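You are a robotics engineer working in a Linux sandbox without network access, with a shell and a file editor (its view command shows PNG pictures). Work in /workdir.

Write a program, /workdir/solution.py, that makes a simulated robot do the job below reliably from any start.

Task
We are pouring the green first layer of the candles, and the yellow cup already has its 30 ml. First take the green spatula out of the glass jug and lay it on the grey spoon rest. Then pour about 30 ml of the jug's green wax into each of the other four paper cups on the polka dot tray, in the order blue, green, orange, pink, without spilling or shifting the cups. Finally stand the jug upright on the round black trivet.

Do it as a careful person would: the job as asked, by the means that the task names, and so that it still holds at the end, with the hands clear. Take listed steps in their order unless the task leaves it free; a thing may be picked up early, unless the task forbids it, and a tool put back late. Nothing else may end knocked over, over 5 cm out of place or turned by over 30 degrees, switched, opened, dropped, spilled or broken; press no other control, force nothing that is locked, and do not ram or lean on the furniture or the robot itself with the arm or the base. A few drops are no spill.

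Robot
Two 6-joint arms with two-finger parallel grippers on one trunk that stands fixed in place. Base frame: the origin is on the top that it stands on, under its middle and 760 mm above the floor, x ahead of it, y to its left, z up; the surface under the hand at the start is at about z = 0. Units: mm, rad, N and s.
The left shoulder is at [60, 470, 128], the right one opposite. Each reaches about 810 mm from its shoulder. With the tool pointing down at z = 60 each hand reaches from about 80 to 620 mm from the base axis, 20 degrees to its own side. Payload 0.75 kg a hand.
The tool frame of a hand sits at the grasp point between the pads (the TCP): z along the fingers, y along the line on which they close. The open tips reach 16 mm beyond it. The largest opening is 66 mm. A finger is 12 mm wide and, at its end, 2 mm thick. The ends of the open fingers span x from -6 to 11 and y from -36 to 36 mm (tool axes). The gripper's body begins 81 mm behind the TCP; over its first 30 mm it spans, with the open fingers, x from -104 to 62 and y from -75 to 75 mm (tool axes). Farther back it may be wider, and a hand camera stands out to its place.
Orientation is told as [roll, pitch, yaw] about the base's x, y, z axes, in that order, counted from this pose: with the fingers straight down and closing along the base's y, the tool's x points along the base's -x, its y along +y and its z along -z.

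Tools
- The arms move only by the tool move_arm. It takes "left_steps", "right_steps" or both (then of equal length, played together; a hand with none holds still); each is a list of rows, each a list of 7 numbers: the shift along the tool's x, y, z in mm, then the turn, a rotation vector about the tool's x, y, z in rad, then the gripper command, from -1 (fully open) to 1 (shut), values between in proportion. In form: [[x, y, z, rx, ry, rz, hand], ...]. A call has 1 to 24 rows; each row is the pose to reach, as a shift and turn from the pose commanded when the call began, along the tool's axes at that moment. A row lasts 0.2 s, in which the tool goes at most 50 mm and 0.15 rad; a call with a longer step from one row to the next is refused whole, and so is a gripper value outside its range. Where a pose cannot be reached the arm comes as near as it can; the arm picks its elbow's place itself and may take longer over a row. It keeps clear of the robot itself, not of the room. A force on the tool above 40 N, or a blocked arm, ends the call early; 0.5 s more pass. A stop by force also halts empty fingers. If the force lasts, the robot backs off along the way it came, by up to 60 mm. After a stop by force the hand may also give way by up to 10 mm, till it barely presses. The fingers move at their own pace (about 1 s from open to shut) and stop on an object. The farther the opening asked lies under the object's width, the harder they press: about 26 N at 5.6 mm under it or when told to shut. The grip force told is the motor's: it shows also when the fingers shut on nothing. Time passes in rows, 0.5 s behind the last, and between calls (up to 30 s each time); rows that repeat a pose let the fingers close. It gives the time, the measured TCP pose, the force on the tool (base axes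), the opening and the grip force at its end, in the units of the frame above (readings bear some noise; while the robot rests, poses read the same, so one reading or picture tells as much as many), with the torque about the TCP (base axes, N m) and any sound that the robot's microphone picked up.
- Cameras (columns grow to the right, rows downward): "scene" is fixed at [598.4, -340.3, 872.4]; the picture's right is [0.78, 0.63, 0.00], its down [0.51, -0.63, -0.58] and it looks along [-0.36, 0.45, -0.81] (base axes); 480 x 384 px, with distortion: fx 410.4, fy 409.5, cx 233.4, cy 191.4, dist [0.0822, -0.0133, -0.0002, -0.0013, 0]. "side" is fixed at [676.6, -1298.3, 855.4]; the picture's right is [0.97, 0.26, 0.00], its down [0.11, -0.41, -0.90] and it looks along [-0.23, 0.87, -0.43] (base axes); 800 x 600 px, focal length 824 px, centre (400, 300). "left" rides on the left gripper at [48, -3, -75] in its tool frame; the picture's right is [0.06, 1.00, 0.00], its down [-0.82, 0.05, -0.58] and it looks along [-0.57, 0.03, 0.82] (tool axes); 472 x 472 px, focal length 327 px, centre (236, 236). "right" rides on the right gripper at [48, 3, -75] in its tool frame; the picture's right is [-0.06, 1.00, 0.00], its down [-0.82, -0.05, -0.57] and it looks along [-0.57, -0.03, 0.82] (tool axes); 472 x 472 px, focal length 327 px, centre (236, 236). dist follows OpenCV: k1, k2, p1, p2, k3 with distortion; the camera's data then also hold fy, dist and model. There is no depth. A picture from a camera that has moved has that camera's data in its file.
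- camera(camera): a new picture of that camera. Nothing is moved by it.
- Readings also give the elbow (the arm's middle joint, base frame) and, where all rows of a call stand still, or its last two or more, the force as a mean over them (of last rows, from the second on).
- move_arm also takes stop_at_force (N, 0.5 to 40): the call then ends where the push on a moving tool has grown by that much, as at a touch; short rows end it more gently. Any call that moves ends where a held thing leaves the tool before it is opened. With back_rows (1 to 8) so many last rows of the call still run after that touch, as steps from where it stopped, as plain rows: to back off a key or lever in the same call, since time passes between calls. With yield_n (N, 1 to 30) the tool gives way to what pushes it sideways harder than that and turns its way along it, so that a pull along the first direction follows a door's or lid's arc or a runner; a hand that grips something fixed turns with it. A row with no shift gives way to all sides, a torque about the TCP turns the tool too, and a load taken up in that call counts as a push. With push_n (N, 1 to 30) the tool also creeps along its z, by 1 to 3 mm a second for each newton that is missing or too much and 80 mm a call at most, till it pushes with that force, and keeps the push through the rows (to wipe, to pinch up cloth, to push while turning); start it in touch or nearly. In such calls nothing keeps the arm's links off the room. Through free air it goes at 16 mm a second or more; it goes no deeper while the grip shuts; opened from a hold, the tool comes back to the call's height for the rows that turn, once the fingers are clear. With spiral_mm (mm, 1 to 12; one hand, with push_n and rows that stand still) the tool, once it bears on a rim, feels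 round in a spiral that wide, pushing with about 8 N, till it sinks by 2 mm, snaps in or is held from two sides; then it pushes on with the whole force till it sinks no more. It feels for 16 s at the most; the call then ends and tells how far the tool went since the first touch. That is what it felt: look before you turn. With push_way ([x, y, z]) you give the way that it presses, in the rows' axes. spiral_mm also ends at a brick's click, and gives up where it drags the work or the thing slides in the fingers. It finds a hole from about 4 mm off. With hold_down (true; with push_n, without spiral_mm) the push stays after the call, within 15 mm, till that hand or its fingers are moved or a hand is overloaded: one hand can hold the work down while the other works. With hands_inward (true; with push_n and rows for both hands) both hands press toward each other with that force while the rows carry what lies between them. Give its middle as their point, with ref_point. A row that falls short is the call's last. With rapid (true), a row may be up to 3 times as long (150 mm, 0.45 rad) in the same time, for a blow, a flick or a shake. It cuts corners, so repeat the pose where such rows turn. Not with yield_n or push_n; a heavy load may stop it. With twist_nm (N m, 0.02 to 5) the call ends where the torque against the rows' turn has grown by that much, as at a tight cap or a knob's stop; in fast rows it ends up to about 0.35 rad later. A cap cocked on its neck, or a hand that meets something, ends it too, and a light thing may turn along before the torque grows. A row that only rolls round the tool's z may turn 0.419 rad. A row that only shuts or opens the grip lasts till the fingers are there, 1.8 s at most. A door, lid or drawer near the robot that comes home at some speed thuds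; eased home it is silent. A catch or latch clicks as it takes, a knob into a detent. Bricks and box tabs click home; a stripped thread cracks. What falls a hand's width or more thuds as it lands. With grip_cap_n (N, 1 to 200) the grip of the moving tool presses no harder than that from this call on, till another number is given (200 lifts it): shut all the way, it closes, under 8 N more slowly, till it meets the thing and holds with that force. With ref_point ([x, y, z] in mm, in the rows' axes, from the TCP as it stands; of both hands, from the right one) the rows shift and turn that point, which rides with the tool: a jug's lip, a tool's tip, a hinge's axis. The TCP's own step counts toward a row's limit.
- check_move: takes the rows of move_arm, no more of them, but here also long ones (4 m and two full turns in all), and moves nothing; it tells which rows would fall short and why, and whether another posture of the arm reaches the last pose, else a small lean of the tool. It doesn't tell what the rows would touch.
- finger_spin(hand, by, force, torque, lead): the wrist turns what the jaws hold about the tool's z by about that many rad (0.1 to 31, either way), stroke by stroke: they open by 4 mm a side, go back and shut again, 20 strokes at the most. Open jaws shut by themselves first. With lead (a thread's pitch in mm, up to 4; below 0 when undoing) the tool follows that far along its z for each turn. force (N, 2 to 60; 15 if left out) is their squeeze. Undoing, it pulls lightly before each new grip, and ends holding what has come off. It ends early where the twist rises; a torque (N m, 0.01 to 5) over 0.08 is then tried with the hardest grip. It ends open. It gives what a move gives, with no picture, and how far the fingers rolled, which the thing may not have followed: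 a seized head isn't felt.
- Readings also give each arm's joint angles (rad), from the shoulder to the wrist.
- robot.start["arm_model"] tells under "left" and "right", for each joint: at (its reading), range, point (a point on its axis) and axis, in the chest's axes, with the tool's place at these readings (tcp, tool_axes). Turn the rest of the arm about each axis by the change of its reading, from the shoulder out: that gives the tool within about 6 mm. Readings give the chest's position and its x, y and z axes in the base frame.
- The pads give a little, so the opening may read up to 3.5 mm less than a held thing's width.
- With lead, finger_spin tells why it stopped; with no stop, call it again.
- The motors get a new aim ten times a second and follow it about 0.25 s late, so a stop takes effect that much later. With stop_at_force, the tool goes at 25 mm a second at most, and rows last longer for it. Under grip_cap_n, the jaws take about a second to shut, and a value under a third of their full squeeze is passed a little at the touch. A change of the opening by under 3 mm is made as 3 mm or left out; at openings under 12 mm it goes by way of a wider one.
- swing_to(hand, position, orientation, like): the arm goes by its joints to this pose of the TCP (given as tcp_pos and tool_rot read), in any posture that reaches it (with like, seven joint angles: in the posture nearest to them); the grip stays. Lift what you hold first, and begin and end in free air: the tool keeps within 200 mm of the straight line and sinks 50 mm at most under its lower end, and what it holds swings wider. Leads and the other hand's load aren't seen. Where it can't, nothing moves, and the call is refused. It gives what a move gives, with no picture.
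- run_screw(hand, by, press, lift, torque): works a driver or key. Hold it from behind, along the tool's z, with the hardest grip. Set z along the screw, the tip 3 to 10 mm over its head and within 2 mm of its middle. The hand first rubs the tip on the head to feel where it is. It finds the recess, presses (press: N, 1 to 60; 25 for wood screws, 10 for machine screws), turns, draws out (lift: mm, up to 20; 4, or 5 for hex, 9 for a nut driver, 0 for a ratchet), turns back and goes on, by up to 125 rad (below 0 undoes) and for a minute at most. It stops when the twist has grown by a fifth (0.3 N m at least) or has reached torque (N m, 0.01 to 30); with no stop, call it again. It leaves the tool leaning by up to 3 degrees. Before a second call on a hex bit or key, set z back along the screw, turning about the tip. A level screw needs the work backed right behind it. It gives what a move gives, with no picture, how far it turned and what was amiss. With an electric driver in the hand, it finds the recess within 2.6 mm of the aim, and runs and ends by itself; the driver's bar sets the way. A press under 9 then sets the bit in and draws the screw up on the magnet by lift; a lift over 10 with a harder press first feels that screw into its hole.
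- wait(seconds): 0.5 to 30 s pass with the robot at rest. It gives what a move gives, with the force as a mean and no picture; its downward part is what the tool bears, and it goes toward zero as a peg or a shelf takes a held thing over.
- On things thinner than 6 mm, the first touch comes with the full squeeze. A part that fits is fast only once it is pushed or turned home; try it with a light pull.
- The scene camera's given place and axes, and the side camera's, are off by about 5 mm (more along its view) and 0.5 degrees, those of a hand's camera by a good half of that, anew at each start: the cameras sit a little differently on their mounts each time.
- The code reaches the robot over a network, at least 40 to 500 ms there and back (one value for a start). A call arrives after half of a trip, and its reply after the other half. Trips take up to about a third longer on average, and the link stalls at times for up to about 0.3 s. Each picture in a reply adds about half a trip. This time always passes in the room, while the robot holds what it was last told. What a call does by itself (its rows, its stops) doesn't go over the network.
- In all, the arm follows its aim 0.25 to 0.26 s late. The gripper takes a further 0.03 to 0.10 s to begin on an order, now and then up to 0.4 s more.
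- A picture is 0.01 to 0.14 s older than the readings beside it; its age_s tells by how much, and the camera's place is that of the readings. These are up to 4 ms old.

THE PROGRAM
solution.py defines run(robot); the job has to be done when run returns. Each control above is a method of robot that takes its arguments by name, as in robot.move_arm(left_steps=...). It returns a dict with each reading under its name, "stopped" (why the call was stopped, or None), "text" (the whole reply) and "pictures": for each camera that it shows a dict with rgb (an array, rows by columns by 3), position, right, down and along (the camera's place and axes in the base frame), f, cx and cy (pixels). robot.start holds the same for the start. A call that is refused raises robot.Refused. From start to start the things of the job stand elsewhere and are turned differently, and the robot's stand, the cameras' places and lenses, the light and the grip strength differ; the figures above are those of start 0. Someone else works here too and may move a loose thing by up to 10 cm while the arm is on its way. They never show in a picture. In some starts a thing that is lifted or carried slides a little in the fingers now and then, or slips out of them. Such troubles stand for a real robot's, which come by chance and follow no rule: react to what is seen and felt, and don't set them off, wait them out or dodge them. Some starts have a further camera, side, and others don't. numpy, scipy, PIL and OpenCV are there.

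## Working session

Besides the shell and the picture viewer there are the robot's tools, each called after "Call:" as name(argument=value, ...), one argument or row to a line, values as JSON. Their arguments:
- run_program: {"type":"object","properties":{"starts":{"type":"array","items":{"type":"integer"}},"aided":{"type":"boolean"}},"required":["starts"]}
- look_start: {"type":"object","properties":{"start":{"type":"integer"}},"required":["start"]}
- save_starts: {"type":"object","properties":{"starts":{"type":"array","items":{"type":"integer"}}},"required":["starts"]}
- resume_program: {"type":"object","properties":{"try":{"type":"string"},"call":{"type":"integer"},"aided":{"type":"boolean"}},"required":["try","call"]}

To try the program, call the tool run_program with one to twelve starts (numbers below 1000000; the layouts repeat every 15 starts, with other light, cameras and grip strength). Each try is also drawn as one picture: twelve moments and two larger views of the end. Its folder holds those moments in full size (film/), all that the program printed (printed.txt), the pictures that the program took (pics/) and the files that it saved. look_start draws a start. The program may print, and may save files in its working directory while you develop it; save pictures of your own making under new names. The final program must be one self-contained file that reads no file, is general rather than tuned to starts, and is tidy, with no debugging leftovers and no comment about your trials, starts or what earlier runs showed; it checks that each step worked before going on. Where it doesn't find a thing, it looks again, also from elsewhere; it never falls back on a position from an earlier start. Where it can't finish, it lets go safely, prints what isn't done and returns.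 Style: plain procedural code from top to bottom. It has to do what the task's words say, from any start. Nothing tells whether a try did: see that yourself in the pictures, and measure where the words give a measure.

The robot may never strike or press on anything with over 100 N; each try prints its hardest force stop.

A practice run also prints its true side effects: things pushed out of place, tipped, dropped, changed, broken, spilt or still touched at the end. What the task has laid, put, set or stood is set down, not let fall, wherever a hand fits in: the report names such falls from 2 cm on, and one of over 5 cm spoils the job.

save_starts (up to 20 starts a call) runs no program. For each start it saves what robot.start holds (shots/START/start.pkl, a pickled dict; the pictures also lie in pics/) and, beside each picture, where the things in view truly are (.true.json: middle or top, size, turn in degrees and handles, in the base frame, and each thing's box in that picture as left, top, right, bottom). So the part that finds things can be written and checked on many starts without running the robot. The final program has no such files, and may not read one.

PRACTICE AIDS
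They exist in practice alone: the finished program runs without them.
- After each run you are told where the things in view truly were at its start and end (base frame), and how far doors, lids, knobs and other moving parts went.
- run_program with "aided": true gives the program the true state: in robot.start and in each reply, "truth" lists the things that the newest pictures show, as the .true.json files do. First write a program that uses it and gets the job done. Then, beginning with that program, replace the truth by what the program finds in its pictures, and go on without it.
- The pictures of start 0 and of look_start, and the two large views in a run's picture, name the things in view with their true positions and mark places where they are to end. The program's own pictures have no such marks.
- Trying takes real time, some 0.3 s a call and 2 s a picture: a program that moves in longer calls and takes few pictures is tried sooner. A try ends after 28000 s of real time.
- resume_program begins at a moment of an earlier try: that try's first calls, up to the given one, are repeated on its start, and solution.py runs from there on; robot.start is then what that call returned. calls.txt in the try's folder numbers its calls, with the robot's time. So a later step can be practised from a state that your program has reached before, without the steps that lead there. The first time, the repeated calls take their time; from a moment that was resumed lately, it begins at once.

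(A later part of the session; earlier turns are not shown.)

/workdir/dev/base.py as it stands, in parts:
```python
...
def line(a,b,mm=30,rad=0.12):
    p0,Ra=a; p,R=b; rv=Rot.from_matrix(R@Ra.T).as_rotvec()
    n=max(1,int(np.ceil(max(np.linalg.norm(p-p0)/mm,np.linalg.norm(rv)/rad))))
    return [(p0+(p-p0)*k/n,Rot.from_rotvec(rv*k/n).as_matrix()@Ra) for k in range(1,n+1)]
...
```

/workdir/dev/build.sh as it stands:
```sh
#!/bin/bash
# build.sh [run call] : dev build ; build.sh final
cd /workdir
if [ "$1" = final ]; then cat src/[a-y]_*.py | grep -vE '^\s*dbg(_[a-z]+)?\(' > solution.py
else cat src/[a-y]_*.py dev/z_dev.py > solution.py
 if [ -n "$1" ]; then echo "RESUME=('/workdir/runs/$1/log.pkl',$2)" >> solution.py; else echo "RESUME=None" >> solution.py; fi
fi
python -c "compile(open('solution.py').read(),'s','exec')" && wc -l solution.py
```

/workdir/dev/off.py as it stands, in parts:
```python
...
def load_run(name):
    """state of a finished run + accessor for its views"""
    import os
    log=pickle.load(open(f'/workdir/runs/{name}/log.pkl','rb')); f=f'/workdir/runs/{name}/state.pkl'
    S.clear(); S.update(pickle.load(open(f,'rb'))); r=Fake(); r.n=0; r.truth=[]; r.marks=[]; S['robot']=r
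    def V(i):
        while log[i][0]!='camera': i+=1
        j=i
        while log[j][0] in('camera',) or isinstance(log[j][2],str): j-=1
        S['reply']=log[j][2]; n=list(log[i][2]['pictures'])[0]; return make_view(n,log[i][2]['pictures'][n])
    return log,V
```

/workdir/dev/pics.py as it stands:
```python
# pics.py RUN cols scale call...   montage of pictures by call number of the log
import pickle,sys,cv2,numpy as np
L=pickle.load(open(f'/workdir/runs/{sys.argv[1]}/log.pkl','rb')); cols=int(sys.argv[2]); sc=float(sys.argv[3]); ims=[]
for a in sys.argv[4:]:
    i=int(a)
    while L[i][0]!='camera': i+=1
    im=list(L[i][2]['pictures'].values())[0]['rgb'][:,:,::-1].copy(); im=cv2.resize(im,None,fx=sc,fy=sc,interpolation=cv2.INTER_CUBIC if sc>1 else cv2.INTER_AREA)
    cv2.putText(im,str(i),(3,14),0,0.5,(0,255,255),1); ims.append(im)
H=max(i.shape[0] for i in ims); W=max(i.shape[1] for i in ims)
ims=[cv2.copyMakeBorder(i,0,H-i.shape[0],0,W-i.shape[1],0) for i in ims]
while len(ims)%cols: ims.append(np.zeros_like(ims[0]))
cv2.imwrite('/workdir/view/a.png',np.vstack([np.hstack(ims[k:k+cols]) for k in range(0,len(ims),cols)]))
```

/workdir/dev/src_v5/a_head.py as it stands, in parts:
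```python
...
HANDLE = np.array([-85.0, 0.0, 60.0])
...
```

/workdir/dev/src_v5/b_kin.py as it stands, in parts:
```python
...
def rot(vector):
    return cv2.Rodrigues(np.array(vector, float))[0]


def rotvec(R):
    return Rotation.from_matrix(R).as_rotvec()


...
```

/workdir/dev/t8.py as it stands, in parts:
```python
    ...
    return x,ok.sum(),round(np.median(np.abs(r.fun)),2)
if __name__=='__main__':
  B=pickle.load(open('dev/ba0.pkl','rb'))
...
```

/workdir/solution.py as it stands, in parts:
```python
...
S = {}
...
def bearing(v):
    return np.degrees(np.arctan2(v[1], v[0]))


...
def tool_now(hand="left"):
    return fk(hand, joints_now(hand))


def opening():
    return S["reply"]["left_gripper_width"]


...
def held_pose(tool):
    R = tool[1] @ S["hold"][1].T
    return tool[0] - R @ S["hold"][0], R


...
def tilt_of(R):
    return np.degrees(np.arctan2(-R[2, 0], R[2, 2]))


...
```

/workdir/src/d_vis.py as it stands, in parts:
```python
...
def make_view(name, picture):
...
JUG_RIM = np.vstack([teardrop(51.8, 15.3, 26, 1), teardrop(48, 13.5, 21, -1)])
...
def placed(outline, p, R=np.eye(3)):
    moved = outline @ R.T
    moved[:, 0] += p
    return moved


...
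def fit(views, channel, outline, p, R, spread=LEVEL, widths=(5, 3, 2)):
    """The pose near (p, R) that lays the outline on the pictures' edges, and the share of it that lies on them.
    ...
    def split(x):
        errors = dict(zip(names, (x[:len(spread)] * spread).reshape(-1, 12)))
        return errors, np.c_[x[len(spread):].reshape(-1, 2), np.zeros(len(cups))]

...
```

View /workdir/view/a.png

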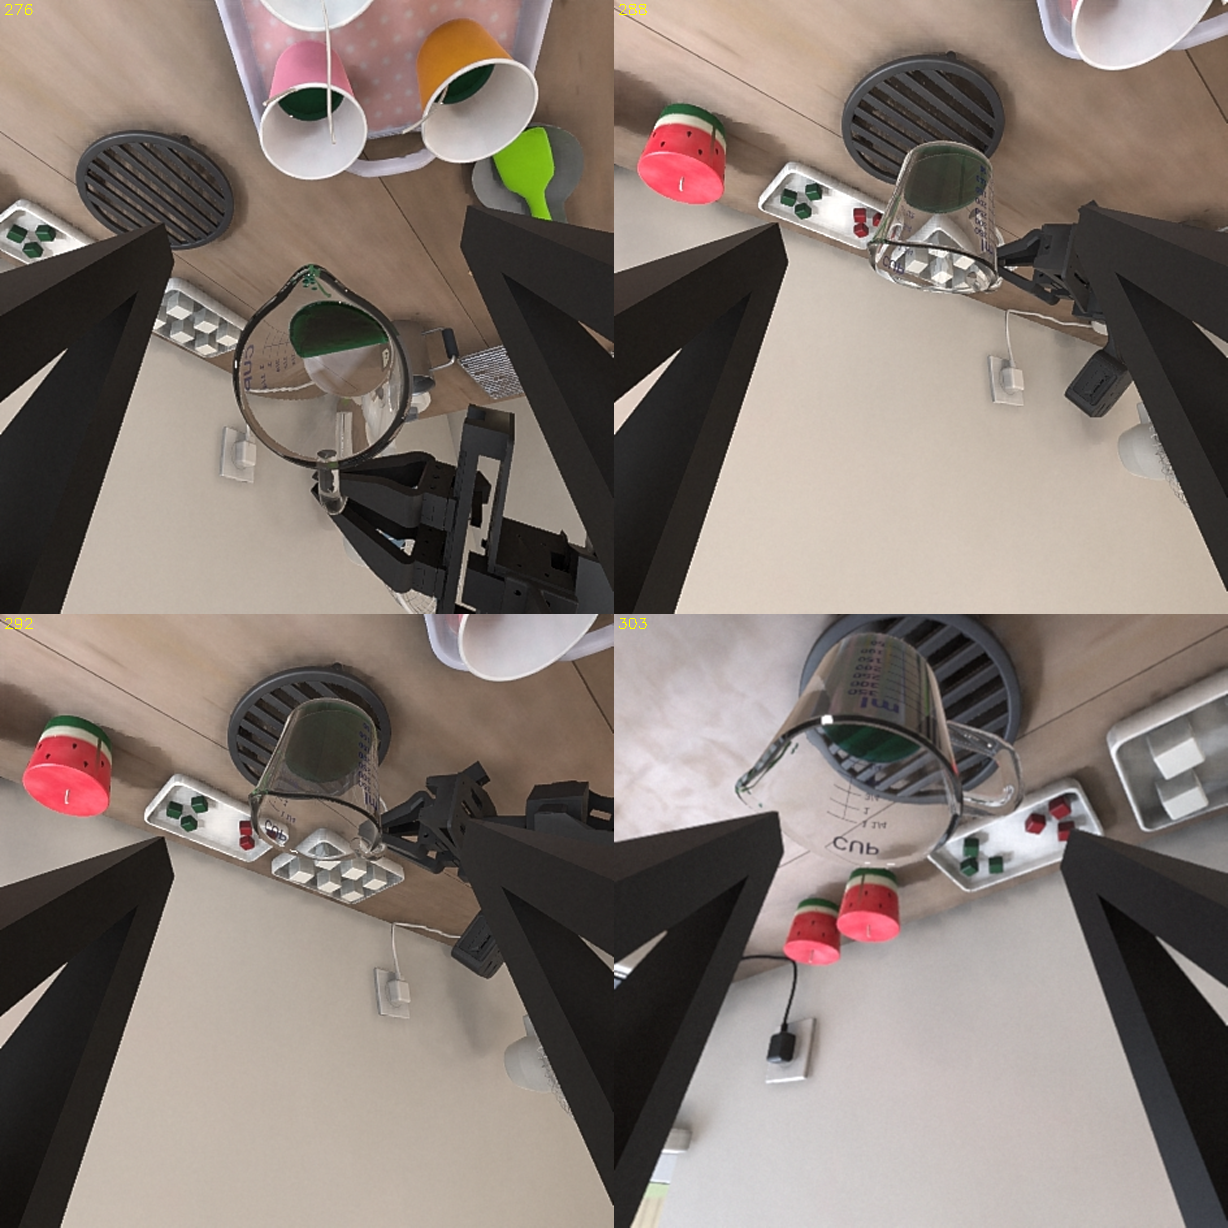

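```bash
cd /workdir && head -c 1500 runs/021_start2009/calls.txt | head -5; sed -n '291,296p' runs/021_start2009/calls.txt | cut -c1-160; dev/build.sh 021_start2009 292 && cat >> solution.py <<'E'
_play=play
def play(hand,path,jaws=None,trim=None):
    r=_play(hand,path,jaws,trim)
    L=S['robot']
    if L.n>=L.upto:
        rep=L.camera(camera='right'); rep=L.camera(camera='scene')
        print(L.n,hand,len(path),np.round(tool_now()[0],1),opening(),[(x['centre'],x['yaw'],x['tilt']) for x in L.truth if 'jug' in x['name']])
        if L.n>L.upto+33: raise SystemExit
    return r
E
```

```text
1 4.0 s move_arm
2 7.1 s move_arm
3 7.6 s camera
4 12.6 s move_arm
5 13.1 s camera
291 521.4 s move_arm
292 521.9 s camera
293 524.1 s move_arm
294 525.5 s move_arm
295 526.9 s move_arm
296 528.3 s move_arm
1336 solution.py
```

Call:
resume_program(
  try="021_start2009",
  call=292,
  aided=true,
)

```text
start 2009: the program ran to its end; ended at 579 s after 35 calls; force stops 0; side effects: none; picture: runs/022_start2009/film.png
truly, at the start (base frame, mm): silicone spatula middle [447.0, 195.0, 94.0], turned 73.0 degrees; spoon rest middle [260.0, 270.0, 15.0], turned -90.0 degrees; glass measuring jug middle [448.0, 171.0, 49.0], turned -132.0 degrees; wicked paper cup middle [333.0, -59.0, 44.0], turned 35.0 degrees; wicked paper cup middle [246.0, -58.0, 44.0], turned -50.0 degrees; wicked paper cup middle [291.0, 78.0, 44.0], turned 4.0 degrees; wicked paper cup middle [391.0, 28.0, 44.0], turned 20.0 degrees; trivet top [580.0, 40.0, 18.0], turned -90.0 degrees; candle wick middle [348.0, -32.0, 80.0]; candle wick middle [218.0, -66.0, 68.0]; candle wick middle [347.0, -146.0, 82.0]; candle wick middle [385.0, -8.0, 77.0]; candle wick middle [309.0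, 54.0, 76.0]; wicked paper cup middle [317.0, -149.0, 44.0], turned -65.0 degrees; polka dot tray middle [303.0, -29.0, 20.0], turned -112.0 degrees; craft stick middle [262.0, 419.0, 1.0], turned -88.0 degrees
truly, at the end (base frame, mm): silicone spatula middle [262.0, 274.0, 18.0], turned 91.0 degrees; spoon rest middle [263.0, 270.0, 15.0], turned -89.0 degrees; glass measuring jug middle [564.0, 49.0, 67.0], turned -130.0 degrees; wicked paper cup middle [333.0, -59.0, 44.0], turned 35.0 degrees; wicked paper cup middle [246.0, -58.0, 44.0], turned -50.0 degrees; wicked paper cup middle [291.0, 78.0, 44.0], turned 4.0 degrees; wicked paper cup middle [391.0, 28.0, 44.0], turned 20.0 degrees; trivet top [580.0, 40.0, 18.0], turned -90.0 degrees; candle wick middle [385.0, -8.0, 77.0]; trivet middle [580.0, 40.0, 9.0], turned -90.0 degrees; candle wick middle [309.0, 54.0, 76.0]; candle wick middle [348.0, -32.0, 80.0]; steel wax pitcher middle [363.0, -576.0, 48.0], turned 60.0 degrees; wax cube middle [702.0, 183.0, 17.0], turned -82.0 degrees; dye block middle [719.0, 94.0, 11.0], turned -80.0 degrees; wax cube middle [700.0, 232.0, 17.0], turned -80.0 degrees
295 left 1 [569.  117.4  86. ] 25.6 [([564.0, 49.0, 67.0], -130.0, 0)]
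298 left 2 [567.3 115.7  85.8] 25.6 [([564.0, 49.0, 67.0], -130.0, 0)]
301 left 2 [566.  116.9  84.4] 25.6 [([564.0, 49.0, 67.0], -130.0, 0)]
304 left 2 [565.3 116.6  84. ] 25.6 [([564.0, 49.0, 67.0], -130.0, 0)]
307 left 2 [564.7 117.3  84.2] 25.6 [([564.0, 49.0, 67.0], -130.0, 0)]
310 left 9 [522.9 127.6 107. ] 25.6 [([564.0, 49.0, 67.0], -130.0, 0)]
313 left 10 [521.9 131.8 241.1] 25.6 [([564.0, 49.0, 67.0], -130.0, 0)]
316 right 15 [521.9 131.6 244.3] 25.6 [([564.0, 49.0, 67.0], -130.0, 0)]
319 left 14 [495.9 119.  230.7] 65.7 [([564.0, 49.0, 67.0], -130.0, 0)]
323 left 2 [502.3 126.2 230.9] 65.7 [([564.0, 49.0, 67.0], -130.0, 0)]
327 left 3 [491.7 112.3 230.6] 65.7 [([564.0, 49.0, 67.0], -130.0, 0)]
```

```bash
cd /workdir && dev/build.sh 021_start2009 282 && cat >> solution.py <<'E'
_play=play
def play(hand,path,jaws=None,trim=None):
    r=_play(hand,path,jaws,trim)
    L=S['robot']
    if L.n>=L.upto:
        rep=L.camera(camera='scene')
        p,R=held_pose(tool_now())
        print(L.n,hand,len(path),np.round(tool_now()[0],1),opening(),'model',np.round(p+R@[-19,0,49]),round(bearing(R[:,0])),round(tilt_of(R),1),[(x['centre'],x['yaw'],x['tilt']) for x in L.truth if 'jug' in x['name']])
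        if opening()>20: raise SystemExit
    return r
E
```

```text
1336 solution.py
```

Call:
resume_program(
  try="021_start2009",
  call=282,
  aided=true,
)

```text
start 2009: the program ran to its end; ended at 549 s after 19 calls; force stops 0; side effects: none; picture: runs/023_start2009/film.png
truly, at the start (base frame, mm): silicone spatula middle [447.0, 195.0, 94.0], turned 73.0 degrees; spoon rest middle [260.0, 270.0, 15.0], turned -90.0 degrees; glass measuring jug middle [448.0, 171.0, 49.0], turned -132.0 degrees; wicked paper cup middle [333.0, -59.0, 44.0], turned 35.0 degrees; wicked paper cup middle [246.0, -58.0, 44.0], turned -50.0 degrees; wicked paper cup middle [291.0, 78.0, 44.0], turned 4.0 degrees; wicked paper cup middle [391.0, 28.0, 44.0], turned 20.0 degrees; trivet top [580.0, 40.0, 18.0], turned -90.0 degrees; candle wick middle [348.0, -32.0, 80.0]; candle wick middle [218.0, -66.0, 68.0]; candle wick middle [347.0, -146.0, 82.0]; candle wick middle [385.0, -8.0, 77.0]; candle wick middle [309.0, 54.0, 76.0]; wicked paper cup middle [317.0, -149.0, 44.0], turned -65.0 degrees; polka dot tray middle [303.0, -29.0, 20.0], turned -112.0 degrees; craft stick middle [262.0, 419.0, 1.0], turned -88.0 degrees
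truly, at the end (base frame, mm): silicone spatula middle [262.0, 274.0, 18.0], turned 91.0 degrees; spoon rest middle [263.0, 270.0, 15.0], turned -89.0 degrees; glass measuring jug middle [578.0, 63.0, 67.0], turned -129.0 degrees; wicked paper cup middle [333.0, -59.0, 44.0], turned 35.0 degrees; wicked paper cup middle [246.0, -58.0, 44.0], turned -50.0 degrees; wicked paper cup middle [291.0, 78.0, 44.0], turned 4.0 degrees; wicked paper cup middle [391.0, 28.0, 44.0], turned 20.0 degrees; trivet top [580.0, 40.0, 18.0], turned -90.0 degrees; trivet middle [580.0, 40.0, 9.0], turned -90.0 degrees; wax cube middle [702.0, 183.0, 17.0], turned -82.0 degrees; dye block middle [719.0, 94.0, 11.0], turned -80.0 degrees; wax cube middle [700.0, 232.0, 17.0], turned -80.0 degrees; dye block middle [726.0, 69.0, 11.0], turned -51.0 degrees; dye block middle [751.0, 88.0, 11.0], turned -113.0 degrees; wax cube middle [751.0, 180.0, 17.0], turned -82.0 degrees; wax cube dish middle [725.0, 230.0, 11.0], turned -90.0 degrees
283 right 15 [455.7 145.5 297.2] 8.5 model [444. 115. 238.] -122 45.2 [([434.0, 116.0, 247.0], -120.0, 48)]
285 left 21 [584.2 129.6 257.4] 8.5 model [584.  65. 237.] -95 1.1 [([576.0, 65.0, 244.0], -94.0, 14)]
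287 left 14 [586.2 125.5 135.1] 8.5 model [586.  61. 116.] -96 0.5 [([577.0, 61.0, 121.0], -94.0, 13)]
289 left 2 [583.8 128.3 128. ] 8.5 model [584.  63. 109.] -95 -0.1 [([574.0, 64.0, 114.0], -94.0, 14)]
291 left 2 [583.3 129.5 126.3] 8.5 model [583.  65. 107.] -95 0.4 [([574.0, 65.0, 112.0], -94.0, 14)]
293 right 15 [584.1 131.9 125.1] 8.5 model [585.  67. 106.] -95 -0.2 [([575.0, 67.0, 111.0], -93.0, 14)]
296 left 8 [584.  129.7  99.3] 8.7 model [584.  65.  81.] -95 -0.2 [([575.0, 65.0, 86.0], -94.0, 13)]
298 left 7 [584.7 129.8  86.1] 8.7 model [585.  65.  68.] -95 -0.9 [([576.0, 65.0, 73.0], -94.0, 13)]
301 left 1 [584.6 130.   85.1] 25.6 model [585.  65.  68.] -95 -1.2 [([578.0, 63.0, 67.0], -129.0, 0)]
```

```bash
cd /workdir && python - <<'E'
import pickle
L=pickle.load(open('runs/023_start2009/log.pkl','rb'))
for i in (283,291,293):
    print([x for x in L[i][2].get('truth',[]) if 'jug' in x['name']])
E
cat dev/hold.py; sed -n 1,40p dev/off.py
```

```text
[{'name': 'glass measuring jug', 'centre': [434.0, 116.0, 247.0], 'size': [145.0, 104.0, 99.0], 'yaw': -120.0, 'tilt': 48, 'foot_top_z': [154.0, 341.0]}]
[{'name': 'glass measuring jug', 'centre': [574.0, 65.0, 112.0], 'size': [145.0, 104.0, 99.0], 'yaw': -94.0, 'tilt': 14, 'foot_top_z': [49.0, 175.0]}]
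[{'name': 'glass measuring jug', 'centre': [575.0, 67.0, 111.0], 'size': [145.0, 104.0, 99.0], 'yaw': -93.0, 'tilt': 14, 'foot_top_z': [49.0, 174.0]}]
import sys; exec(open('/workdir/dev/off.py').read())
for d in sorted(sum([glob.glob(f'/workdir/runs/{a}_*') for a in sys.argv[1:]],[])):
    M=pickle.load(open(d+'/marks.pkl','rb'))
    if not M: continue
    h0=M[0][4]; o=[]; last=None
    for n,p,R,err,h in M:
        lip=h[1].T@(LIP-h[0]); v=h0[0]+h0[1]@lip-LIP
        s='%d,%d,%d'%tuple(np.rint(v))+('' if np.allclose(h[1],h0[1]) else 'R')
        if s!=last: o.append(s)
        last=s
    print(d[-8:],' | '.join(o))
# offline helpers
import sys,pickle,json,glob,time
for f in sorted(glob.glob('/workdir/src/[a-y]_*.py')): exec(compile(open(f).read(),f,'exec'))
np.set_printoptions(linewidth=200,suppress=True,precision=1)
class Fake: pass
def load_survey(s,run='008'):
    r=Fake(); r.start=pickle.load(open(f'/workdir/shots/{s}/start.pkl','rb')); begin(r); V=[]
    for tag,rep,c in pickle.load(open(f'/workdir/runs/{run}_start{s}/log.pkl','rb')):
        if tag=='move': S['reply']=rep; continue
        n=list(rep['pictures'])[0]; V.append(make_view(n,rep['pictures'][n]))
    return V
def truth(s):
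    return [t for f in glob.glob(f'/workdir/shots/{s}/pics/*.true.json') for t in json.load(open(f))['things']]
def true_cups(s):
    c=[np.array(x['centre'][:2]) for x in truth(s) if x['name']=='wicked paper cup']
    ref={'blue':(333,-59),'pink':(391,28),'yellow':(317,-149),'green':(227,-65),'orange':(280,60)}
    return {k:np.r_[min(c+[np.array(ref['yellow'])],key=lambda p:np.linalg.norm(p-v)),0] for k,v in ref.items()}
def big(v,s=1): return cv2.resize(np.uint8(v['rgb'][:,:,::-1]),None,fx=s,fy=s,interpolation=cv2.INTER_CUBIC)
def draw(im,uv,col,s=1):
    for u,v in uv.reshape(-1,2):
        if abs(u)<5000 and abs(v)<5000: cv2.circle(im,(int(round((u+.5)*s-.5)),int(round((v+.5)*s-.5))),0 if s<2 else 1,col,-1)
def tile(ims,cols):
    ims=list(ims); H=max(i.shape[0] for i in ims); W=max(i.shape[1] for i in ims)
    ims=[cv2.copyMakeBorder(i,0,H-i.shape[0],0,W-i.shape[1],0) for i in ims]
    while len(ims)%cols: ims.append(np.zeros_like(ims[0]))
    return np.vstack([np.hstack(ims[k:k+cols]) for k in range(0,len(ims),cols)])
def rect(v,centre,yaw,z,hx,hy,step=0.5,ch='rgb'):
    x,y=np.meshgrid(np.arange(-hx,hx,step),np.arange(hy,-hy,-step)); P=np.dstack([x,y,np.full(x.shape,z)])@rot_z(yaw).T+[*centre,0]
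    uv=project(v,P).astype(np.float32); im=cv2.remap(v[ch],uv[...,0],uv[...,1],cv2.INTER_CUBIC)
    return np.uint8(np.clip(im[...,::-1]*1.4,0,255)) if ch=='rgb' else im
def grid(im,hx,hy,step=0.5,d=20):
    for x in range(-(hx//d)*d,hx,d):
        for y in range(-(hy//d)*d,hy,d): cv2.circle(im,(int((x+hx)/step),int((hy-y)/step)),3 if x==y==0 else 1,(0,255,255),-1)
    return im
exec(open('/workdir/dev/z_dev.py').read()); ECHO=True
def replay(run_name,upto=10**6):
    old=pickle.load(open(f'/workdir/runs/{run_name}/log.pkl','rb')); L=_Log(None,old,upto)
    try: _run(L)
    except SystemExit as e: print(e)
    return L
```

```bash
cd /workdir && dev/build.sh && cat >> solution.py <<'E'
_dj=dbg_jug
def dbg_jug():
    L=S['robot']
    L.camera(camera='left'); L.camera(camera='right'); L.camera(camera='scene')
    _dj()
E
```

```text
1336 solution.py
```

Call:
run_program(
  starts=[2009,2001,112,115,101],
  aided=true,
)

```text
start 2009: the program ran to its end; ended at 589 s after 356 calls; force stops 0; side effects: none; picture: runs/024_start2009/film.png
truly, at the start (base frame, mm): silicone spatula middle [447.0, 195.0, 94.0], turned 73.0 degrees; spoon rest middle [260.0, 270.0, 15.0], turned -90.0 degrees; glass measuring jug middle [448.0, 171.0, 49.0], turned -132.0 degrees; wicked paper cup middle [333.0, -59.0, 44.0], turned 35.0 degrees; wicked paper cup middle [246.0, -58.0, 44.0], turned -50.0 degrees; wicked paper cup middle [291.0, 78.0, 44.0], turned 4.0 degrees; wicked paper cup middle [391.0, 28.0, 44.0], turned 20.0 degrees; trivet top [580.0, 40.0, 18.0], turned -90.0 degrees; candle wick middle [348.0, -32.0, 80.0]; candle wick middle [218.0, -66.0, 68.0]; candle wick middle [347.0, -146.0, 82.0]; candle wick middle [385.0, -8.0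, 77.0]; candle wick middle [309.0, 54.0, 76.0]; wicked paper cup middle [317.0, -149.0, 44.0], turned -65.0 degrees; polka dot tray middle [303.0, -29.0, 20.0], turned -112.0 degrees; craft stick middle [262.0, 419.0, 1.0], turned -88.0 degrees
truly, at the end (base frame, mm): silicone spatula middle [264.0, 275.0, 18.0], turned 89.0 degrees; spoon rest middle [264.0, 270.0, 15.0], turned -90.0 degrees; glass measuring jug middle [579.0, 57.0, 67.0], turned -116.0 degrees; wicked paper cup middle [333.0, -59.0, 44.0], turned 35.0 degrees; wicked paper cup middle [246.0, -58.0, 44.0], turned -50.0 degrees; wicked paper cup middle [291.0, 78.0, 44.0], turned 4.0 degrees; wicked paper cup middle [391.0, 28.0, 44.0], turned 20.0 degrees; trivet top [580.0, 40.0, 18.0], turned -90.0 degrees; steel wax pitcher middle [363.0, -576.0, 48.0], turned 60.0 degrees; steel wax pitcher middle [477.0, 456.0, 48.0], turned 10.0 degrees; craft stick middle [332.0, 415.0, 1.0], turned -66.0 degrees; craft stick middle [287.0, 447.0, 1.0], turned -81.0 degrees; craft stick middle [262.0, 419.0, 1.0], turned -88.0 degrees; left hot plate heat dial middle [473.0, -545.0, 43.0], turned to 210.0 degrees (shut 210.0, open 0.0); craft stick middle [247.0, 441.0, 1.0], turned -90.0 degrees; craft stick middle [233.0, 424.0, 1.0], turned -92.0 degrees
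truly, parts that move: left hot plate heat dial turns from 210 (shut) to 0 (open) degrees: 210 at the start, 210 to 210 on the way, 210 at the end
blue cup: 31 ml
green cup: 30 ml
orange cup: 30 ml
pink cup: 28 ml

start 2001: the program ran to its end; ended at 538 s after 354 calls; force stops 0; side effects: none; picture: runs/024_start2001/film.png
truly, at the start (base frame, mm): silicone spatula middle [447.0, 195.0, 94.0], turned 73.0 degrees; spoon rest middle [260.0, 270.0, 15.0], turned -90.0 degrees; glass measuring jug middle [448.0, 171.0, 49.0], turned -132.0 degrees; wicked paper cup middle [333.0, -59.0, 44.0], turned 35.0 degrees; wicked paper cup middle [246.0, -58.0, 44.0], turned -50.0 degrees; wicked paper cup middle [283.0, 74.0, 44.0], turned 84.0 degrees; wicked paper cup middle [391.0, 28.0, 44.0], turned 20.0 degrees; trivet top [580.0, 40.0, 18.0], turned -90.0 degrees; candle wick middle [310.0, 87.0, 76.0]; candle wick middle [385.0, -8.0, 77.0]; candle wick middle [348.0, -31.0, 80.0]; steel wax pitcher middle [363.0, -576.0, 48.0], turned 60.0 degrees; candle wick middle [218.0, -66.0, 68.0]; left hot plate heat dial middle [473.0, -545.0, 43.0], turned to 210.0 degrees (shut 210.0, open 0.0); polka dot tray middle [303.0, -29.0, 20.0], turned -112.0 degrees; craft stick middle [332.0, 415.0, 1.0], turned -66.0 degrees
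truly, at the end (base frame, mm): silicone spatula middle [265.0, 273.0, 17.0], turned 91.0 degrees; spoon rest middle [263.0, 270.0, 15.0], turned -89.0 degrees; glass measuring jug middle [585.0, 56.0, 67.0], turned -121.0 degrees; wicked paper cup middle [333.0, -59.0, 44.0], turned 35.0 degrees; wicked paper cup middle [246.0, -58.0, 44.0], turned -50.0 degrees; wicked paper cup middle [283.0, 74.0, 44.0], turned 84.0 degrees; wicked paper cup middle [391.0, 28.0, 44.0], turned 20.0 degrees; steel wax pitcher middle [363.0, -576.0, 48.0], turned 60.0 degrees; craft stick middle [332.0, 415.0, 1.0], turned -66.0 degrees; craft stick middle [287.0, 447.0, 1.0], turned -81.0 degrees; steel wax pitcher middle [477.0, 456.0, 48.0], turned 10.0 degrees; craft stick middle [262.0, 419.0, 1.0], turned -88.0 degrees; craft stick middle [247.0, 441.0, 1.0], turned -90.0 degrees; left hot plate heat dial middle [473.0, -545.0, 43.0], turned to 210.0 degrees (shut 210.0, open 0.0); craft stick middle [232.0, 424.0, 1.0], turned -91.0 degrees; craft stick middle [220.0, 435.0, 1.0], turned -92.0 degrees
truly, parts that move: left hot plate heat dial turns from 210 (shut) to 0 (open) degrees: 210 at the start, 210 to 210 on the way, 210 at the end
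blue cup: 30 ml
green cup: 31 ml
orange cup: 31 ml
pink cup: 30 ml

start 112: the program ran to its end; ended at 428 s after 355 calls; force stops 0; side effects: none; picture: runs/024_start112/film.png
truly, at the start (base frame, mm): silicone spatula middle [447.0, 195.0, 94.0], turned 73.0 degrees; spoon rest middle [260.0, 270.0, 15.0], turned -90.0 degrees; glass measuring jug middle [448.0, 171.0, 49.0], turned -132.0 degrees; wicked paper cup middle [333.0, -59.0, 44.0], turned 35.0 degrees; wicked paper cup middle [209.0, -100.0, 44.0], turned -94.0 degrees; wicked paper cup middle [284.0, 50.0, 44.0], turned 82.0 degrees; wicked paper cup middle [391.0, 28.0, 44.0], turned 20.0 degrees; trivet top [580.0, 40.0, 18.0], turned -90.0 degrees; candle wick middle [348.0, -31.0, 80.0]; candle wick middle [347.0, -146.0, 82.0]; candle wick middle [183.0, -85.0, 68.0]; candle wick middle [385.0, -8.0, 77.0]; candle wick middle [311.0, 62.0, 76.0]; wicked paper cup middle [317.0, -149.0, 44.0], turned -65.0 degrees; polka dot tray middle [303.0, -29.0, 20.0], turned -112.0 degrees; craft stick middle [332.0, 415.0, 1.0], turned -66.0 degrees
truly, at the end (base frame, mm): silicone spatula middle [262.0, 275.0, 18.0], turned 90.0 degrees; spoon rest middle [264.0, 270.0, 15.0], turned -90.0 degrees; glass measuring jug middle [583.0, 61.0, 67.0], turned -95.0 degrees; wicked paper cup middle [333.0, -59.0, 44.0], turned 35.0 degrees; wicked paper cup middle [209.0, -100.0, 44.0], turned -94.0 degrees; wicked paper cup middle [284.0, 50.0, 44.0], turned 82.0 degrees; wicked paper cup middle [391.0, 28.0, 44.0], turned 20.0 degrees; trivet top [580.0, 40.0, 18.0], turned -90.0 degrees; steel wax pitcher middle [363.0, -576.0, 48.0], turned 60.0 degrees; craft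 stick middle [332.0, 415.0, 1.0], turned -66.0 degrees; steel wax pitcher middle [477.0, 456.0, 48.0], turned 10.0 degrees; craft stick middle [287.0, 447.0, 1.0], turned -81.0 degrees; craft stick middle [262.0, 419.0, 1.0], turned -88.0 degrees; left hot plate heat dial middle [473.0, -545.0, 43.0], turned to 210.0 degrees (shut 210.0, open 0.0); craft stick middle [247.0, 441.0, 1.0], turned -90.0 degrees; craft stick middle [232.0, 424.0, 1.0], turned -91.0 degrees
truly, parts that move: left hot plate heat dial turns from 210 (shut) to 0 (open) degrees: 210 at the start, 210 to 210 on the way, 210 at the end
blue cup: 28 ml
green cup: 29 ml
orange cup: 30 ml
pink cup: 31 ml

start 115: the program ran to its end; ended at 394 s after 359 calls; force stops 0; side effects: none; picture: runs/024_start115/film.png
truly, at the start (base frame, mm): silicone spatula middle [447.0, 195.0, 94.0], turned 73.0 degrees; spoon rest middle [260.0, 270.0, 15.0], turned -90.0 degrees; glass measuring jug middle [448.0, 171.0, 49.0], turned -132.0 degrees; wicked paper cup middle [333.0, -59.0, 44.0], turned 35.0 degrees; wicked paper cup middle [232.0, -29.0, 44.0], turned 1.0 degrees; wicked paper cup middle [289.0, 85.0, 44.0], turned 81.0 degrees; wicked paper cup middle [391.0, 28.0, 44.0], turned 20.0 degrees; trivet top [580.0, 40.0, 18.0], turned -90.0 degrees; candle wick middle [348.0, -32.0, 80.0]; candle wick middle [220.0, -56.0, 68.0]; candle wick middle [347.0, -146.0, 82.0]; candle wick middle [316.0, 97.0, 76.0]; candle wick middle [385.0, -8.0, 77.0]; wicked paper cup middle [317.0, -149.0, 44.0], turned -65.0 degrees; polka dot tray middle [303.0, -29.0, 20.0], turned -112.0 degrees; craft stick middle [332.0, 415.0, 1.0], turned -66.0 degrees
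truly, at the end (base frame, mm): silicone spatula middle [260.0, 273.0, 18.0], turned 89.0 degrees; spoon rest middle [264.0, 270.0, 15.0], turned -90.0 degrees; glass measuring jug middle [575.0, 62.0, 67.0], turned -104.0 degrees; wicked paper cup middle [333.0, -59.0, 44.0], turned 35.0 degrees; wicked paper cup middle [232.0, -29.0, 44.0], turned 1.0 degrees; wicked paper cup middle [289.0, 85.0, 44.0], turned 81.0 degrees; wicked paper cup middle [391.0, 28.0, 44.0], turned 20.0 degrees; trivet top [580.0, 40.0, 18.0], turned -90.0 degrees; steel wax pitcher middle [363.0, -576.0, 48.0], turned 60.0 degrees; craft stick middle [332.0, 415.0, 1.0], turned -66.0 degrees; craft stick middle [287.0, 447.0, 1.0], turned -81.0 degrees; craft stick middle [262.0, 419.0, 1.0], turned -88.0 degrees; steel wax pitcher middle [477.0, 456.0, 48.0], turned 10.0 degrees; left hot plate heat dial middle [473.0, -545.0, 43.0], turned to 210.0 degrees (shut 210.0, open 0.0); craft stick middle [247.0, 441.0, 1.0], turned -90.0 degrees; craft stick middle [233.0, 424.0, 1.0], turned -92.0 degrees
truly, parts that move: left hot plate heat dial turns from 210 (shut) to 0 (open) degrees: 210 at the start, 210 to 210 on the way, 210 at the end
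blue cup: 31 ml
green cup: 32 ml
orange cup: 31 ml
pink cup: 28 ml

start 101: the program ran to its end; ended at 548 s after 373 calls; force stops 0; side effects: none; picture: runs/024_start101/film.png
truly, at the start (base frame, mm): silicone spatula middle [447.0, 195.0, 94.0], turned 73.0 degrees; spoon rest middle [260.0, 270.0, 15.0], turned -90.0 degrees; glass measuring jug middle [448.0, 171.0, 49.0], turned -132.0 degrees; wicked paper cup middle [333.0, -59.0, 44.0], turned 35.0 degrees; wicked paper cup middle [213.0, -81.0, 44.0], turned -179.0 degrees; wicked paper cup middle [287.0, 34.0, 44.0], turned -10.0 degrees; wicked paper cup middle [391.0, 28.0, 44.0], turned 20.0 degrees; trivet top [580.0, 40.0, 18.0], turned -90.0 degrees; steel wax pitcher middle [363.0, -576.0, 48.0], turned 60.0 degrees; candle wick middle [298.0, 6.0, 76.0]; left hot plate heat dial middle [473.0, -545.0, 43.0], turned to 210.0 degrees (shut 210.0, open 0.0); candle wick middle [385.0, -8.0, 77.0]; candle wick middle [348.0, -31.0, 80.0]; candle wick middle [225.0, -54.0, 68.0]; craft stick middle [262.0, 419.0, 1.0], turned -88.0 degrees; craft stick middle [332.0, 415.0, 1.0], turned -66.0 degrees
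truly, at the end (base frame, mm): silicone spatula middle [264.0, 274.0, 18.0], turned 91.0 degrees; spoon rest middle [263.0, 270.0, 15.0], turned -89.0 degrees; glass measuring jug middle [578.0, 66.0, 67.0], turned -98.0 degrees; wicked paper cup middle [333.0, -59.0, 44.0], turned 35.0 degrees; wicked paper cup middle [213.0, -81.0, 44.0], turned -179.0 degrees; wicked paper cup middle [287.0, 34.0, 44.0], turned -10.0 degrees; wicked paper cup middle [391.0, 28.0, 44.0], turned 20.0 degrees; trivet top [580.0, 40.0, 18.0], turned -90.0 degrees; steel wax pitcher middle [363.0, -576.0, 48.0], turned 60.0 degrees; craft stick middle [332.0, 415.0, 1.0], turned -66.0 degrees; craft stick middle [287.0, 447.0, 1.0], turned -81.0 degrees; steel wax pitcher middle [477.0, 456.0, 48.0], turned 10.0 degrees; craft stick middle [262.0, 419.0, 1.0], turned -88.0 degrees; craft stick middle [247.0, 441.0, 1.0], turned -90.0 degrees; left hot plate heat dial middle [473.0, -545.0, 43.0], turned to 210.0 degrees (shut 210.0, open 0.0); craft stick middle [232.0, 424.0, 1.0], turned -91.0 degrees
truly, parts that move: left hot plate heat dial turns from 210 (shut) to 0 (open) degrees: 210 at the start, 210 to 210 on the way, 210 at the end
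blue cup: 30 ml
green cup: 30 ml
orange cup: 33 ml
pink cup: 31 ml
```

```bash
cd /workdir && cat > dev/roll0.py <<'E'
exec(open('/workdir/dev/off.py').read())
def load(run):
    d=f'/workdir/runs/{run}'; L=pickle.load(open(d+'/log.pkl','rb')); M=pickle.load(open(d+'/marks.pkl','rb'))
    S.clear(); S.update(pickle.load(open(d+'/state.pkl','rb'))); return L,M
def reply_before(L,n):
    while L[n][0]=='camera': n-=1
    return L[n][2]
def jug_truth(L,n):
    for k in (n,n-1,n-2):
        t=[x for x in L[k][2].get('truth') or [] if 'jug' in x['name']]
        if t: return t[0]
def true_pose(t,p,R,tool,h0):
    # pose in which the jug is held: fit roll/pitch/yaw + shift to the truth, grip point staying near the pads
    def pose(x): 
        Rn=R0@rot(x[3:]); return p0+R0@(HANDLE+x[:3])-Rn@HANDLE,Rn
    R0=tool[1]@h0[1].T; p0=tool[0]-R0@h0[0]
    def res(x):
        pn,Rn=pose(x)
        ext=np.abs(Rn[2])@np.array(t['size'])
        return np.r_[(pn+Rn@[-19,0,49]-t['centre'])/1.5,(np.degrees(np.arccos(Rn[2,2]))-t['tilt'])/.5,(ext-np.diff(t['foot_top_z']))/.7,x[:3]/[3,6,6],x[3:]/[.3,.04,.04]]
    x=min((least_squares(res,[0,0,0,r,0,0]) for r in (-.15,.15)),key=lambda s:s.cost).x
    return pose(x),x
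if __name__=='__main__':
  for run in sys.argv[1:]:
    L,M=load(run); h0=M[0][4]; o=[]
    for n,p,R,err,h in M:
        S['reply']=reply_before(L,n); t=jug_truth(L,n)
        _,x=true_pose(t,p,R,tool_now(),h0)
        o.append('%d:%d(%d,%d,%d|%d,%d)'%(n,round(np.degrees(x[3])),*np.rint(x[:3]),*np.rint(np.degrees(x[4:]))))
    print(run,' '.join(o))
E
python dev/roll0.py 024_start2009 024_start2001 024_start112 024_start115 024_start101
```

```text
024_start2009 105:2(-2,3,1|0,1) 114:1(-1,2,-1|0,0) 119:0(-1,1,2|0,0) 149:1(-2,1,1|1,0) 161:1(-2,1,0|0,0) 167:0(-2,1,2|1,0) 203:-1(-2,2,0|0,0) 215:0(-2,1,0|1,0) 220:-1(-2,2,0|0,0) 254:-3(-1,0,0|0,2) 265:-7(-1,0,1|1,0) 270:-7(-1,1,1|1,0) 306:-7(-2,1,2|1,0) 314:-7(-1,1,1|1,0) 332:-11(-1,2,-4|-1,0) 339:9(0,-1,0|1,0)
024_start2001 110:-2(-1,-1,4|0,0) 119:-1(-1,-1,0|-2,0) 124:-1(-1,-2,-1|-2,0) 154:-1(-1,-2,0|-1,0) 167:-1(0,-2,-1|-1,0) 173:-1(0,-1,0|-1,0) 207:-3(-1,-1,-1|-2,0) 219:-4(-1,-2,1|-1,0) 225:-3(-1,-2,2|0,0) 257:-3(-2,-2,1|-1,0) 270:-4(-1,-2,2|0,0) 275:-4(-2,-2,1|-1,0) 313:-4(-2,-2,1|0,0) 331:-12(-3,1,0|1,0) 337:10(-3,-1,1|1,0)
024_start112 111:3(-4,1,0|1,0) 120:1(-3,1,0|2,0) 126:1(-3,2,0|1,0) 156:0(-2,2,-1|1,0) 169:1(-3,1,-1|1,0) 175:1(-3,2,-1|1,0) 207:0(-2,2,-1|1,0) 220:1(-2,1,-1|1,0) 226:0(-1,2,0|1,0) 260:-2(-1,0,0|1,1) 272:0(-2,2,0|1,0) 276:0(-1,1,-1|1,0) 314:-1(-1,2,-1|1,0) 332:2(-3,2,-1|1,0) 338:2(-1,0,0|1,1)
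024_start115 106:-3(0,-3,1|1,-1) 115:-4(-1,-3,1|1,0) 120:-1(-1,-3,1|1,0) 154:-2(-1,-3,1|1,0) 167:-2(-1,-3,2|0,-1) 173:-1(0,-3,1|0,0) 207:-1(-1,-3,2|1,0) 220:-3(-1,-5,1|1,-1) 225:-5(-1,-5,1|1,-1) 261:-5(-1,-4,1|1,-1) 272:-6(-1,-5,0|0,-1) 276:-4(-1,-5,1|1,-1) 318:-4(-1,-5,1|1,-1) 336:-8(-4,-4,0|1,-1) 342:-8(-5,-4,0|0,-1)
024_start101 122:-2(-4,0,2|0,0) 131:-4(-4,0,-3|1,0) 136:-5(-4,0,-3|0,0) 164:-4(-3,0,-4|1,0) 177:-4(-3,0,-1|1,0) 183:3(-3,-1,-2|2,0) 217:4(-3,-1,-2|1,0) 230:-4(-3,-1,-3|1,0) 236:-4(-2,-1,-3|1,0) 274:-5(-2,0,-3|1,0) 287:-5(-4,-1,-3|1,0) 293:-5(-3,1,-4|1,0) 333:-5(-3,0,-4|1,0) 351:6(-7,0,-1|1,0) 357:5(-6,1,-1|1,0)
```

```bash
cd /workdir && python dev/pics.py 024_start2009 4 0.68 103 263 330 337 264 331 338 332
```

```text
(no output)
```

View /workdir/view/a.png

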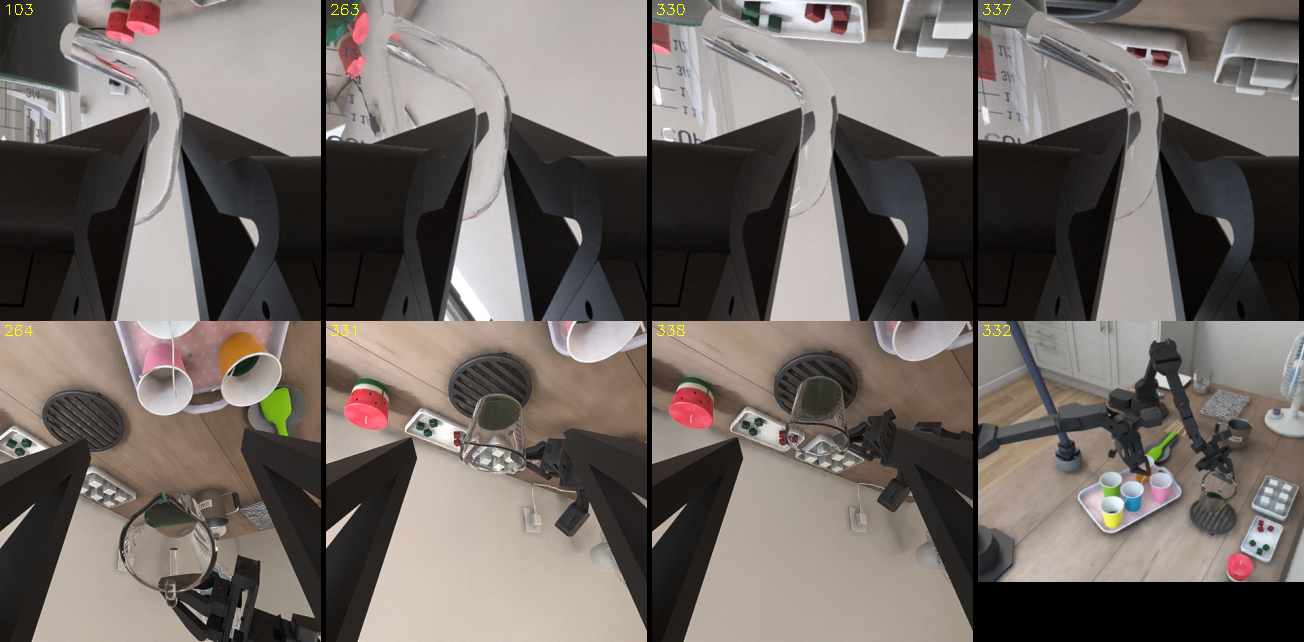

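```bash
cd /workdir && cat > dev/roll1.py <<'E'
src=open('/workdir/dev/roll0.py').read().split("if __name__")[0]; exec(src)
def est(views,p,R,spread,rolls,widths=(8,5,3,2)):
    rim=placed(JUG_RIM,-HANDLE); out=[]
    for roll in rolls:
        g,Rs,share=fit(views,'light',rim,p+R@HANDLE,R@rot([np.radians(roll),0,0]),spread,widths)
        out.append((share,np.degrees(rotvec(R.T@Rs)),(g-p-R@HANDLE)@R,g-Rs@HANDLE,Rs))
    return out
def views_at(L,n,names):
    V=[]
    for nm in names:
        k=n
        while not(L[k][0]=='camera' and L[k][1]['camera']==nm): k-=1
        V.append(make_view(nm,L[k][2]['pictures'][nm]))
    return V
if __name__=='__main__':
  for run in sys.argv[1:]:
    L,M=load(run); h0=M[0][4]
    for n,p,R,err,h in M[-2:]:
        S['reply']=reply_before(L,n); t=jug_truth(L,n); S['hold']=h0; p,R=held_pose(tool_now())
        for names in (['right'],['right','scene']):
            o=est(views_at(L,n,names),p,R,np.array([4,4,4,.15,.02,.04]),(0,-9,9,-18,18))
            b=max(o,key=lambda a:a[0])
            print(run[4:],n,len(names),'true tilt',t['tilt'],'|',' '.join('%.2f:%.0f'%(a[0],a[1][0]) for a in o),'| best',b[1],b[2],'centre err',b[3]+b[4]@[-19,0,49]-t['centre'])
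E
python dev/roll1.py 024_start2009 024_start2001 024_start112 024_start115 024_start101
```

```text
start2009 332 1 true tilt 12 | 0.72:-11 0.72:-11 0.31:0 0.71:-11 0.26:11 | best [-11.    0.3   0.1] [-0.2 -1.1 -1.3] centre err [-3.1 -0.7  0.9]
start2009 332 2 true tilt 12 | 0.68:-11 0.69:-11 0.51:-7 0.67:-11 0.29:19 | best [-10.9   0.5   0.2] [-1.1 -0.5 -1.6] centre err [-2.2  0.2  0.4]
start2009 339 1 true tilt 9 | 0.74:-8 0.74:-8 0.49:-4 0.74:-8 0.37:12 | best [-8.2  0.3  0.2] [-1.3 -0.4  0.3] centre err [-1.7  1.6  0.7]
start2009 339 2 true tilt 9 | 0.66:-8 0.66:-8 0.55:-5 0.66:-8 0.47:6 | best [-8.3  0.5 -0.2] [-1.1 -0.1  0.9] centre err [-1.9  1.5  1.1]
start2001 331 1 true tilt 12 | 0.52:-7 0.77:-12 0.37:3 0.78:-12 0.40:7 | best [-12.1  -0.2   0.6] [0.2 1.1 0.9] centre err [-0.7 -4.7  2. ]
start2001 331 2 true tilt 12 | 0.50:-10 0.64:-12 0.24:2 0.65:-12 0.30:14 | best [-12.4   0.1   0.8] [0.3 1.  1.2] centre err [-0.8 -4.7  2. ]
start2001 337 1 true tilt 11 | 0.47:-1 0.77:-12 0.49:2 0.78:-12 0.42:10 | best [-12.   -0.3   1.1] [-1.2  1.4  1.3] centre err [-0.3 -3.1  1.4]
start2001 337 2 true tilt 11 | 0.46:-7 0.62:-12 0.32:1 0.61:-12 0.25:7 | best [-11.9  -0.1   1.9] [-0.1  0.   2.4] centre err [-1.  -4.1  2.2]
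start112 332 1 true tilt 2 | 0.80:2 0.58:-5 0.79:2 0.48:-13 0.60:3 | best [ 1.5  0.7 -1.8] [-0.8  1.   0.2] centre err [-3.6 -2.5  0.5]
start112 332 2 true tilt 2 | 0.72:2 0.62:-3 0.72:2 0.48:-11 0.72:2 | best [ 1.6  1.1 -1.6] [-1.3  1.   0.7] centre err [-3.3 -1.9  0.6]
start112 338 1 true tilt 2 | 0.80:1 0.80:1 0.82:1 0.42:-18 0.83:2 | best [ 1.6  1.  -1.2] [-2.7  0.7  0.1] centre err [-2.9 -1.3  0.2]
start112 338 2 true tilt 2 | 0.74:1 0.75:1 0.75:1 0.44:-17 0.75:1 | best [ 1.4  1.6 -1.3] [-2.7  0.3  1.6] centre err [-3.4 -1.1  1. ]
start115 336 1 true tilt 8 | 0.68:-9 0.68:-9 0.29:5 0.46:-16 0.18:19 | best [-9.4 -0.9 -0.9] [ 0.1 -4.6 -2.3] centre err [-0.9 -5.7 -0.4]
start115 336 2 true tilt 8 | 0.62:-8 0.63:-8 0.62:-7 0.57:-13 0.41:4 | best [-7.9  0.1 -0.6] [-3.  -1.6 -1.7] centre err [ 3.  -2.8 -1.1]
start115 342 1 true tilt 7 | 0.74:-8 0.74:-8 0.74:-7 0.42:-9 0.35:4 | best [-7.6  0.3 -0.4] [-2.8 -2.  -0.4] centre err [ 2.  -3.5 -0.2]
start115 342 2 true tilt 7 | 0.73:-7 0.72:-7 0.73:-7 0.72:-8 0.56:-3 | best [-7.4  0.7 -0.3] [-3.6 -1.5  0. ] centre err [ 2.8 -2.7 -0.3]
start101 351 1 true tilt 6 | 0.58:-6 0.60:-6 0.58:-5 0.41:-15 0.24:17 | best [-6.4 -0.2 -2.1] [-2.2 -1.4 -2.7] centre err [-6.4 -6.  -0.4]
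start101 351 2 true tilt 6 | 0.52:-6 0.52:-6 0.52:-5 0.43:-15 0.25:8 | best [-5.7  0.3 -1.5] [-3.4 -0.8 -2.1] centre err [-5.  -4.9 -0.5]
start101 357 1 true tilt 5 | 0.68:-6 0.68:-6 0.42:2 0.34:-17 0.40:16 | best [-5.6  0.4 -1.5] [-4.3 -0.5 -1.2] centre err [-5.6 -3.3 -0.1]
start101 357 2 true tilt 5 | 0.45:-5 0.45:-5 0.44:-5 0.24:-19 0.28:17 | best [-5.3  0.6 -1.1] [-5.3 -0.2 -1.4] centre err [-4.7 -2.5 -0.6]
```

```bash
cd /workdir && cat > dev/roll2.py <<'E'
src=open('/workdir/dev/roll1.py').read().split("if __name__=='__main__':\n  for run")[0]; exec(src)
for run in sys.argv[1:]:
    L,M=load(run); h0=M[0][4]; line=[]; le=[]
    for n,p,R,err,h in M[1:-2]:
        S['reply']=reply_before(L,n); t=jug_truth(L,n); S['hold']=h0; p,R=held_pose(tool_now())
        (pt,Rt),x=true_pose(t,p,R,tool_now(),h0)
        o=est(views_at(L,n,['right']),p,R,np.array([5,4,5,.15,.02,.04]),(0,-10,10))
        b=max(o,key=lambda a:a[0])
        line.append('%d/%.0f(%.2f)'%(round(np.degrees(x[3])),b[1][0],b[0])); le.append(b[2])
    print(run[4:],' '.join(line),'shift',np.mean(le,0),np.std(le,0))
E
python dev/roll2.py 024_start2009 024_start2001 024_start112 024_start115 024_start101
```

```text
start2009 1/2(0.68) 0/1(0.71) 1/1(0.87) 1/2(0.58) 0/-2(0.65) -1/-2(0.77) 0/2(0.65) -1/2(0.86) -3/5(0.90) -7/-6(0.68) -7/-2(0.86) -7/-5(0.93) -7/-5(0.93) shift [-1.4  0.2 -1.6] [0.9 1.  1.5]
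start2001 -1/0(0.66) -1/2(0.68) -1/1(0.83) -1/1(0.60) -1/-8(0.72) -3/-4(0.83) -4/-3(0.63) -3/-1(0.84) -3/0(0.89) -4/-3(0.72) -4/-0(0.89) -4/8(0.94) shift [-2.5  2.   0.1] [0.8 1.4 1.2]
start112 1/3(0.67) 1/1(0.69) 0/2(0.89) 1/2(0.51) 1/-4(0.70) 0/-3(0.72) 1/3(0.73) 0/2(0.87) -2/6(0.94) 0/3(0.74) 0/3(0.94) -1/-5(0.95) shift [-0.4  0.8 -1. ] [1.1 1.5 1.1]
start115 -4/3(0.60) -1/1(0.70) -2/2(0.85) -2/5(0.61) -1/-2(0.65) -1/-0(0.79) -3/-2(0.58) -5/-5(0.85) -5/-4(0.93) -6/-6(0.65) -4/-5(0.89) -4/9(0.91) shift [-0.7 -0.6 -2. ] [0.9 1.7 1.5]
start101 -4/-3(0.63) -5/-2(0.71) -4/-3(0.83) -4/-6(0.53) 3/-11(0.65) 4/-13(0.66) -4/-4(0.63) -4/-2(0.81) -5/-7(0.95) -5/-5(0.67) -5/-3(0.84) -5/-6(0.94) shift [-1.4 -0.2 -3.2] [1.  1.1 1.4]
```

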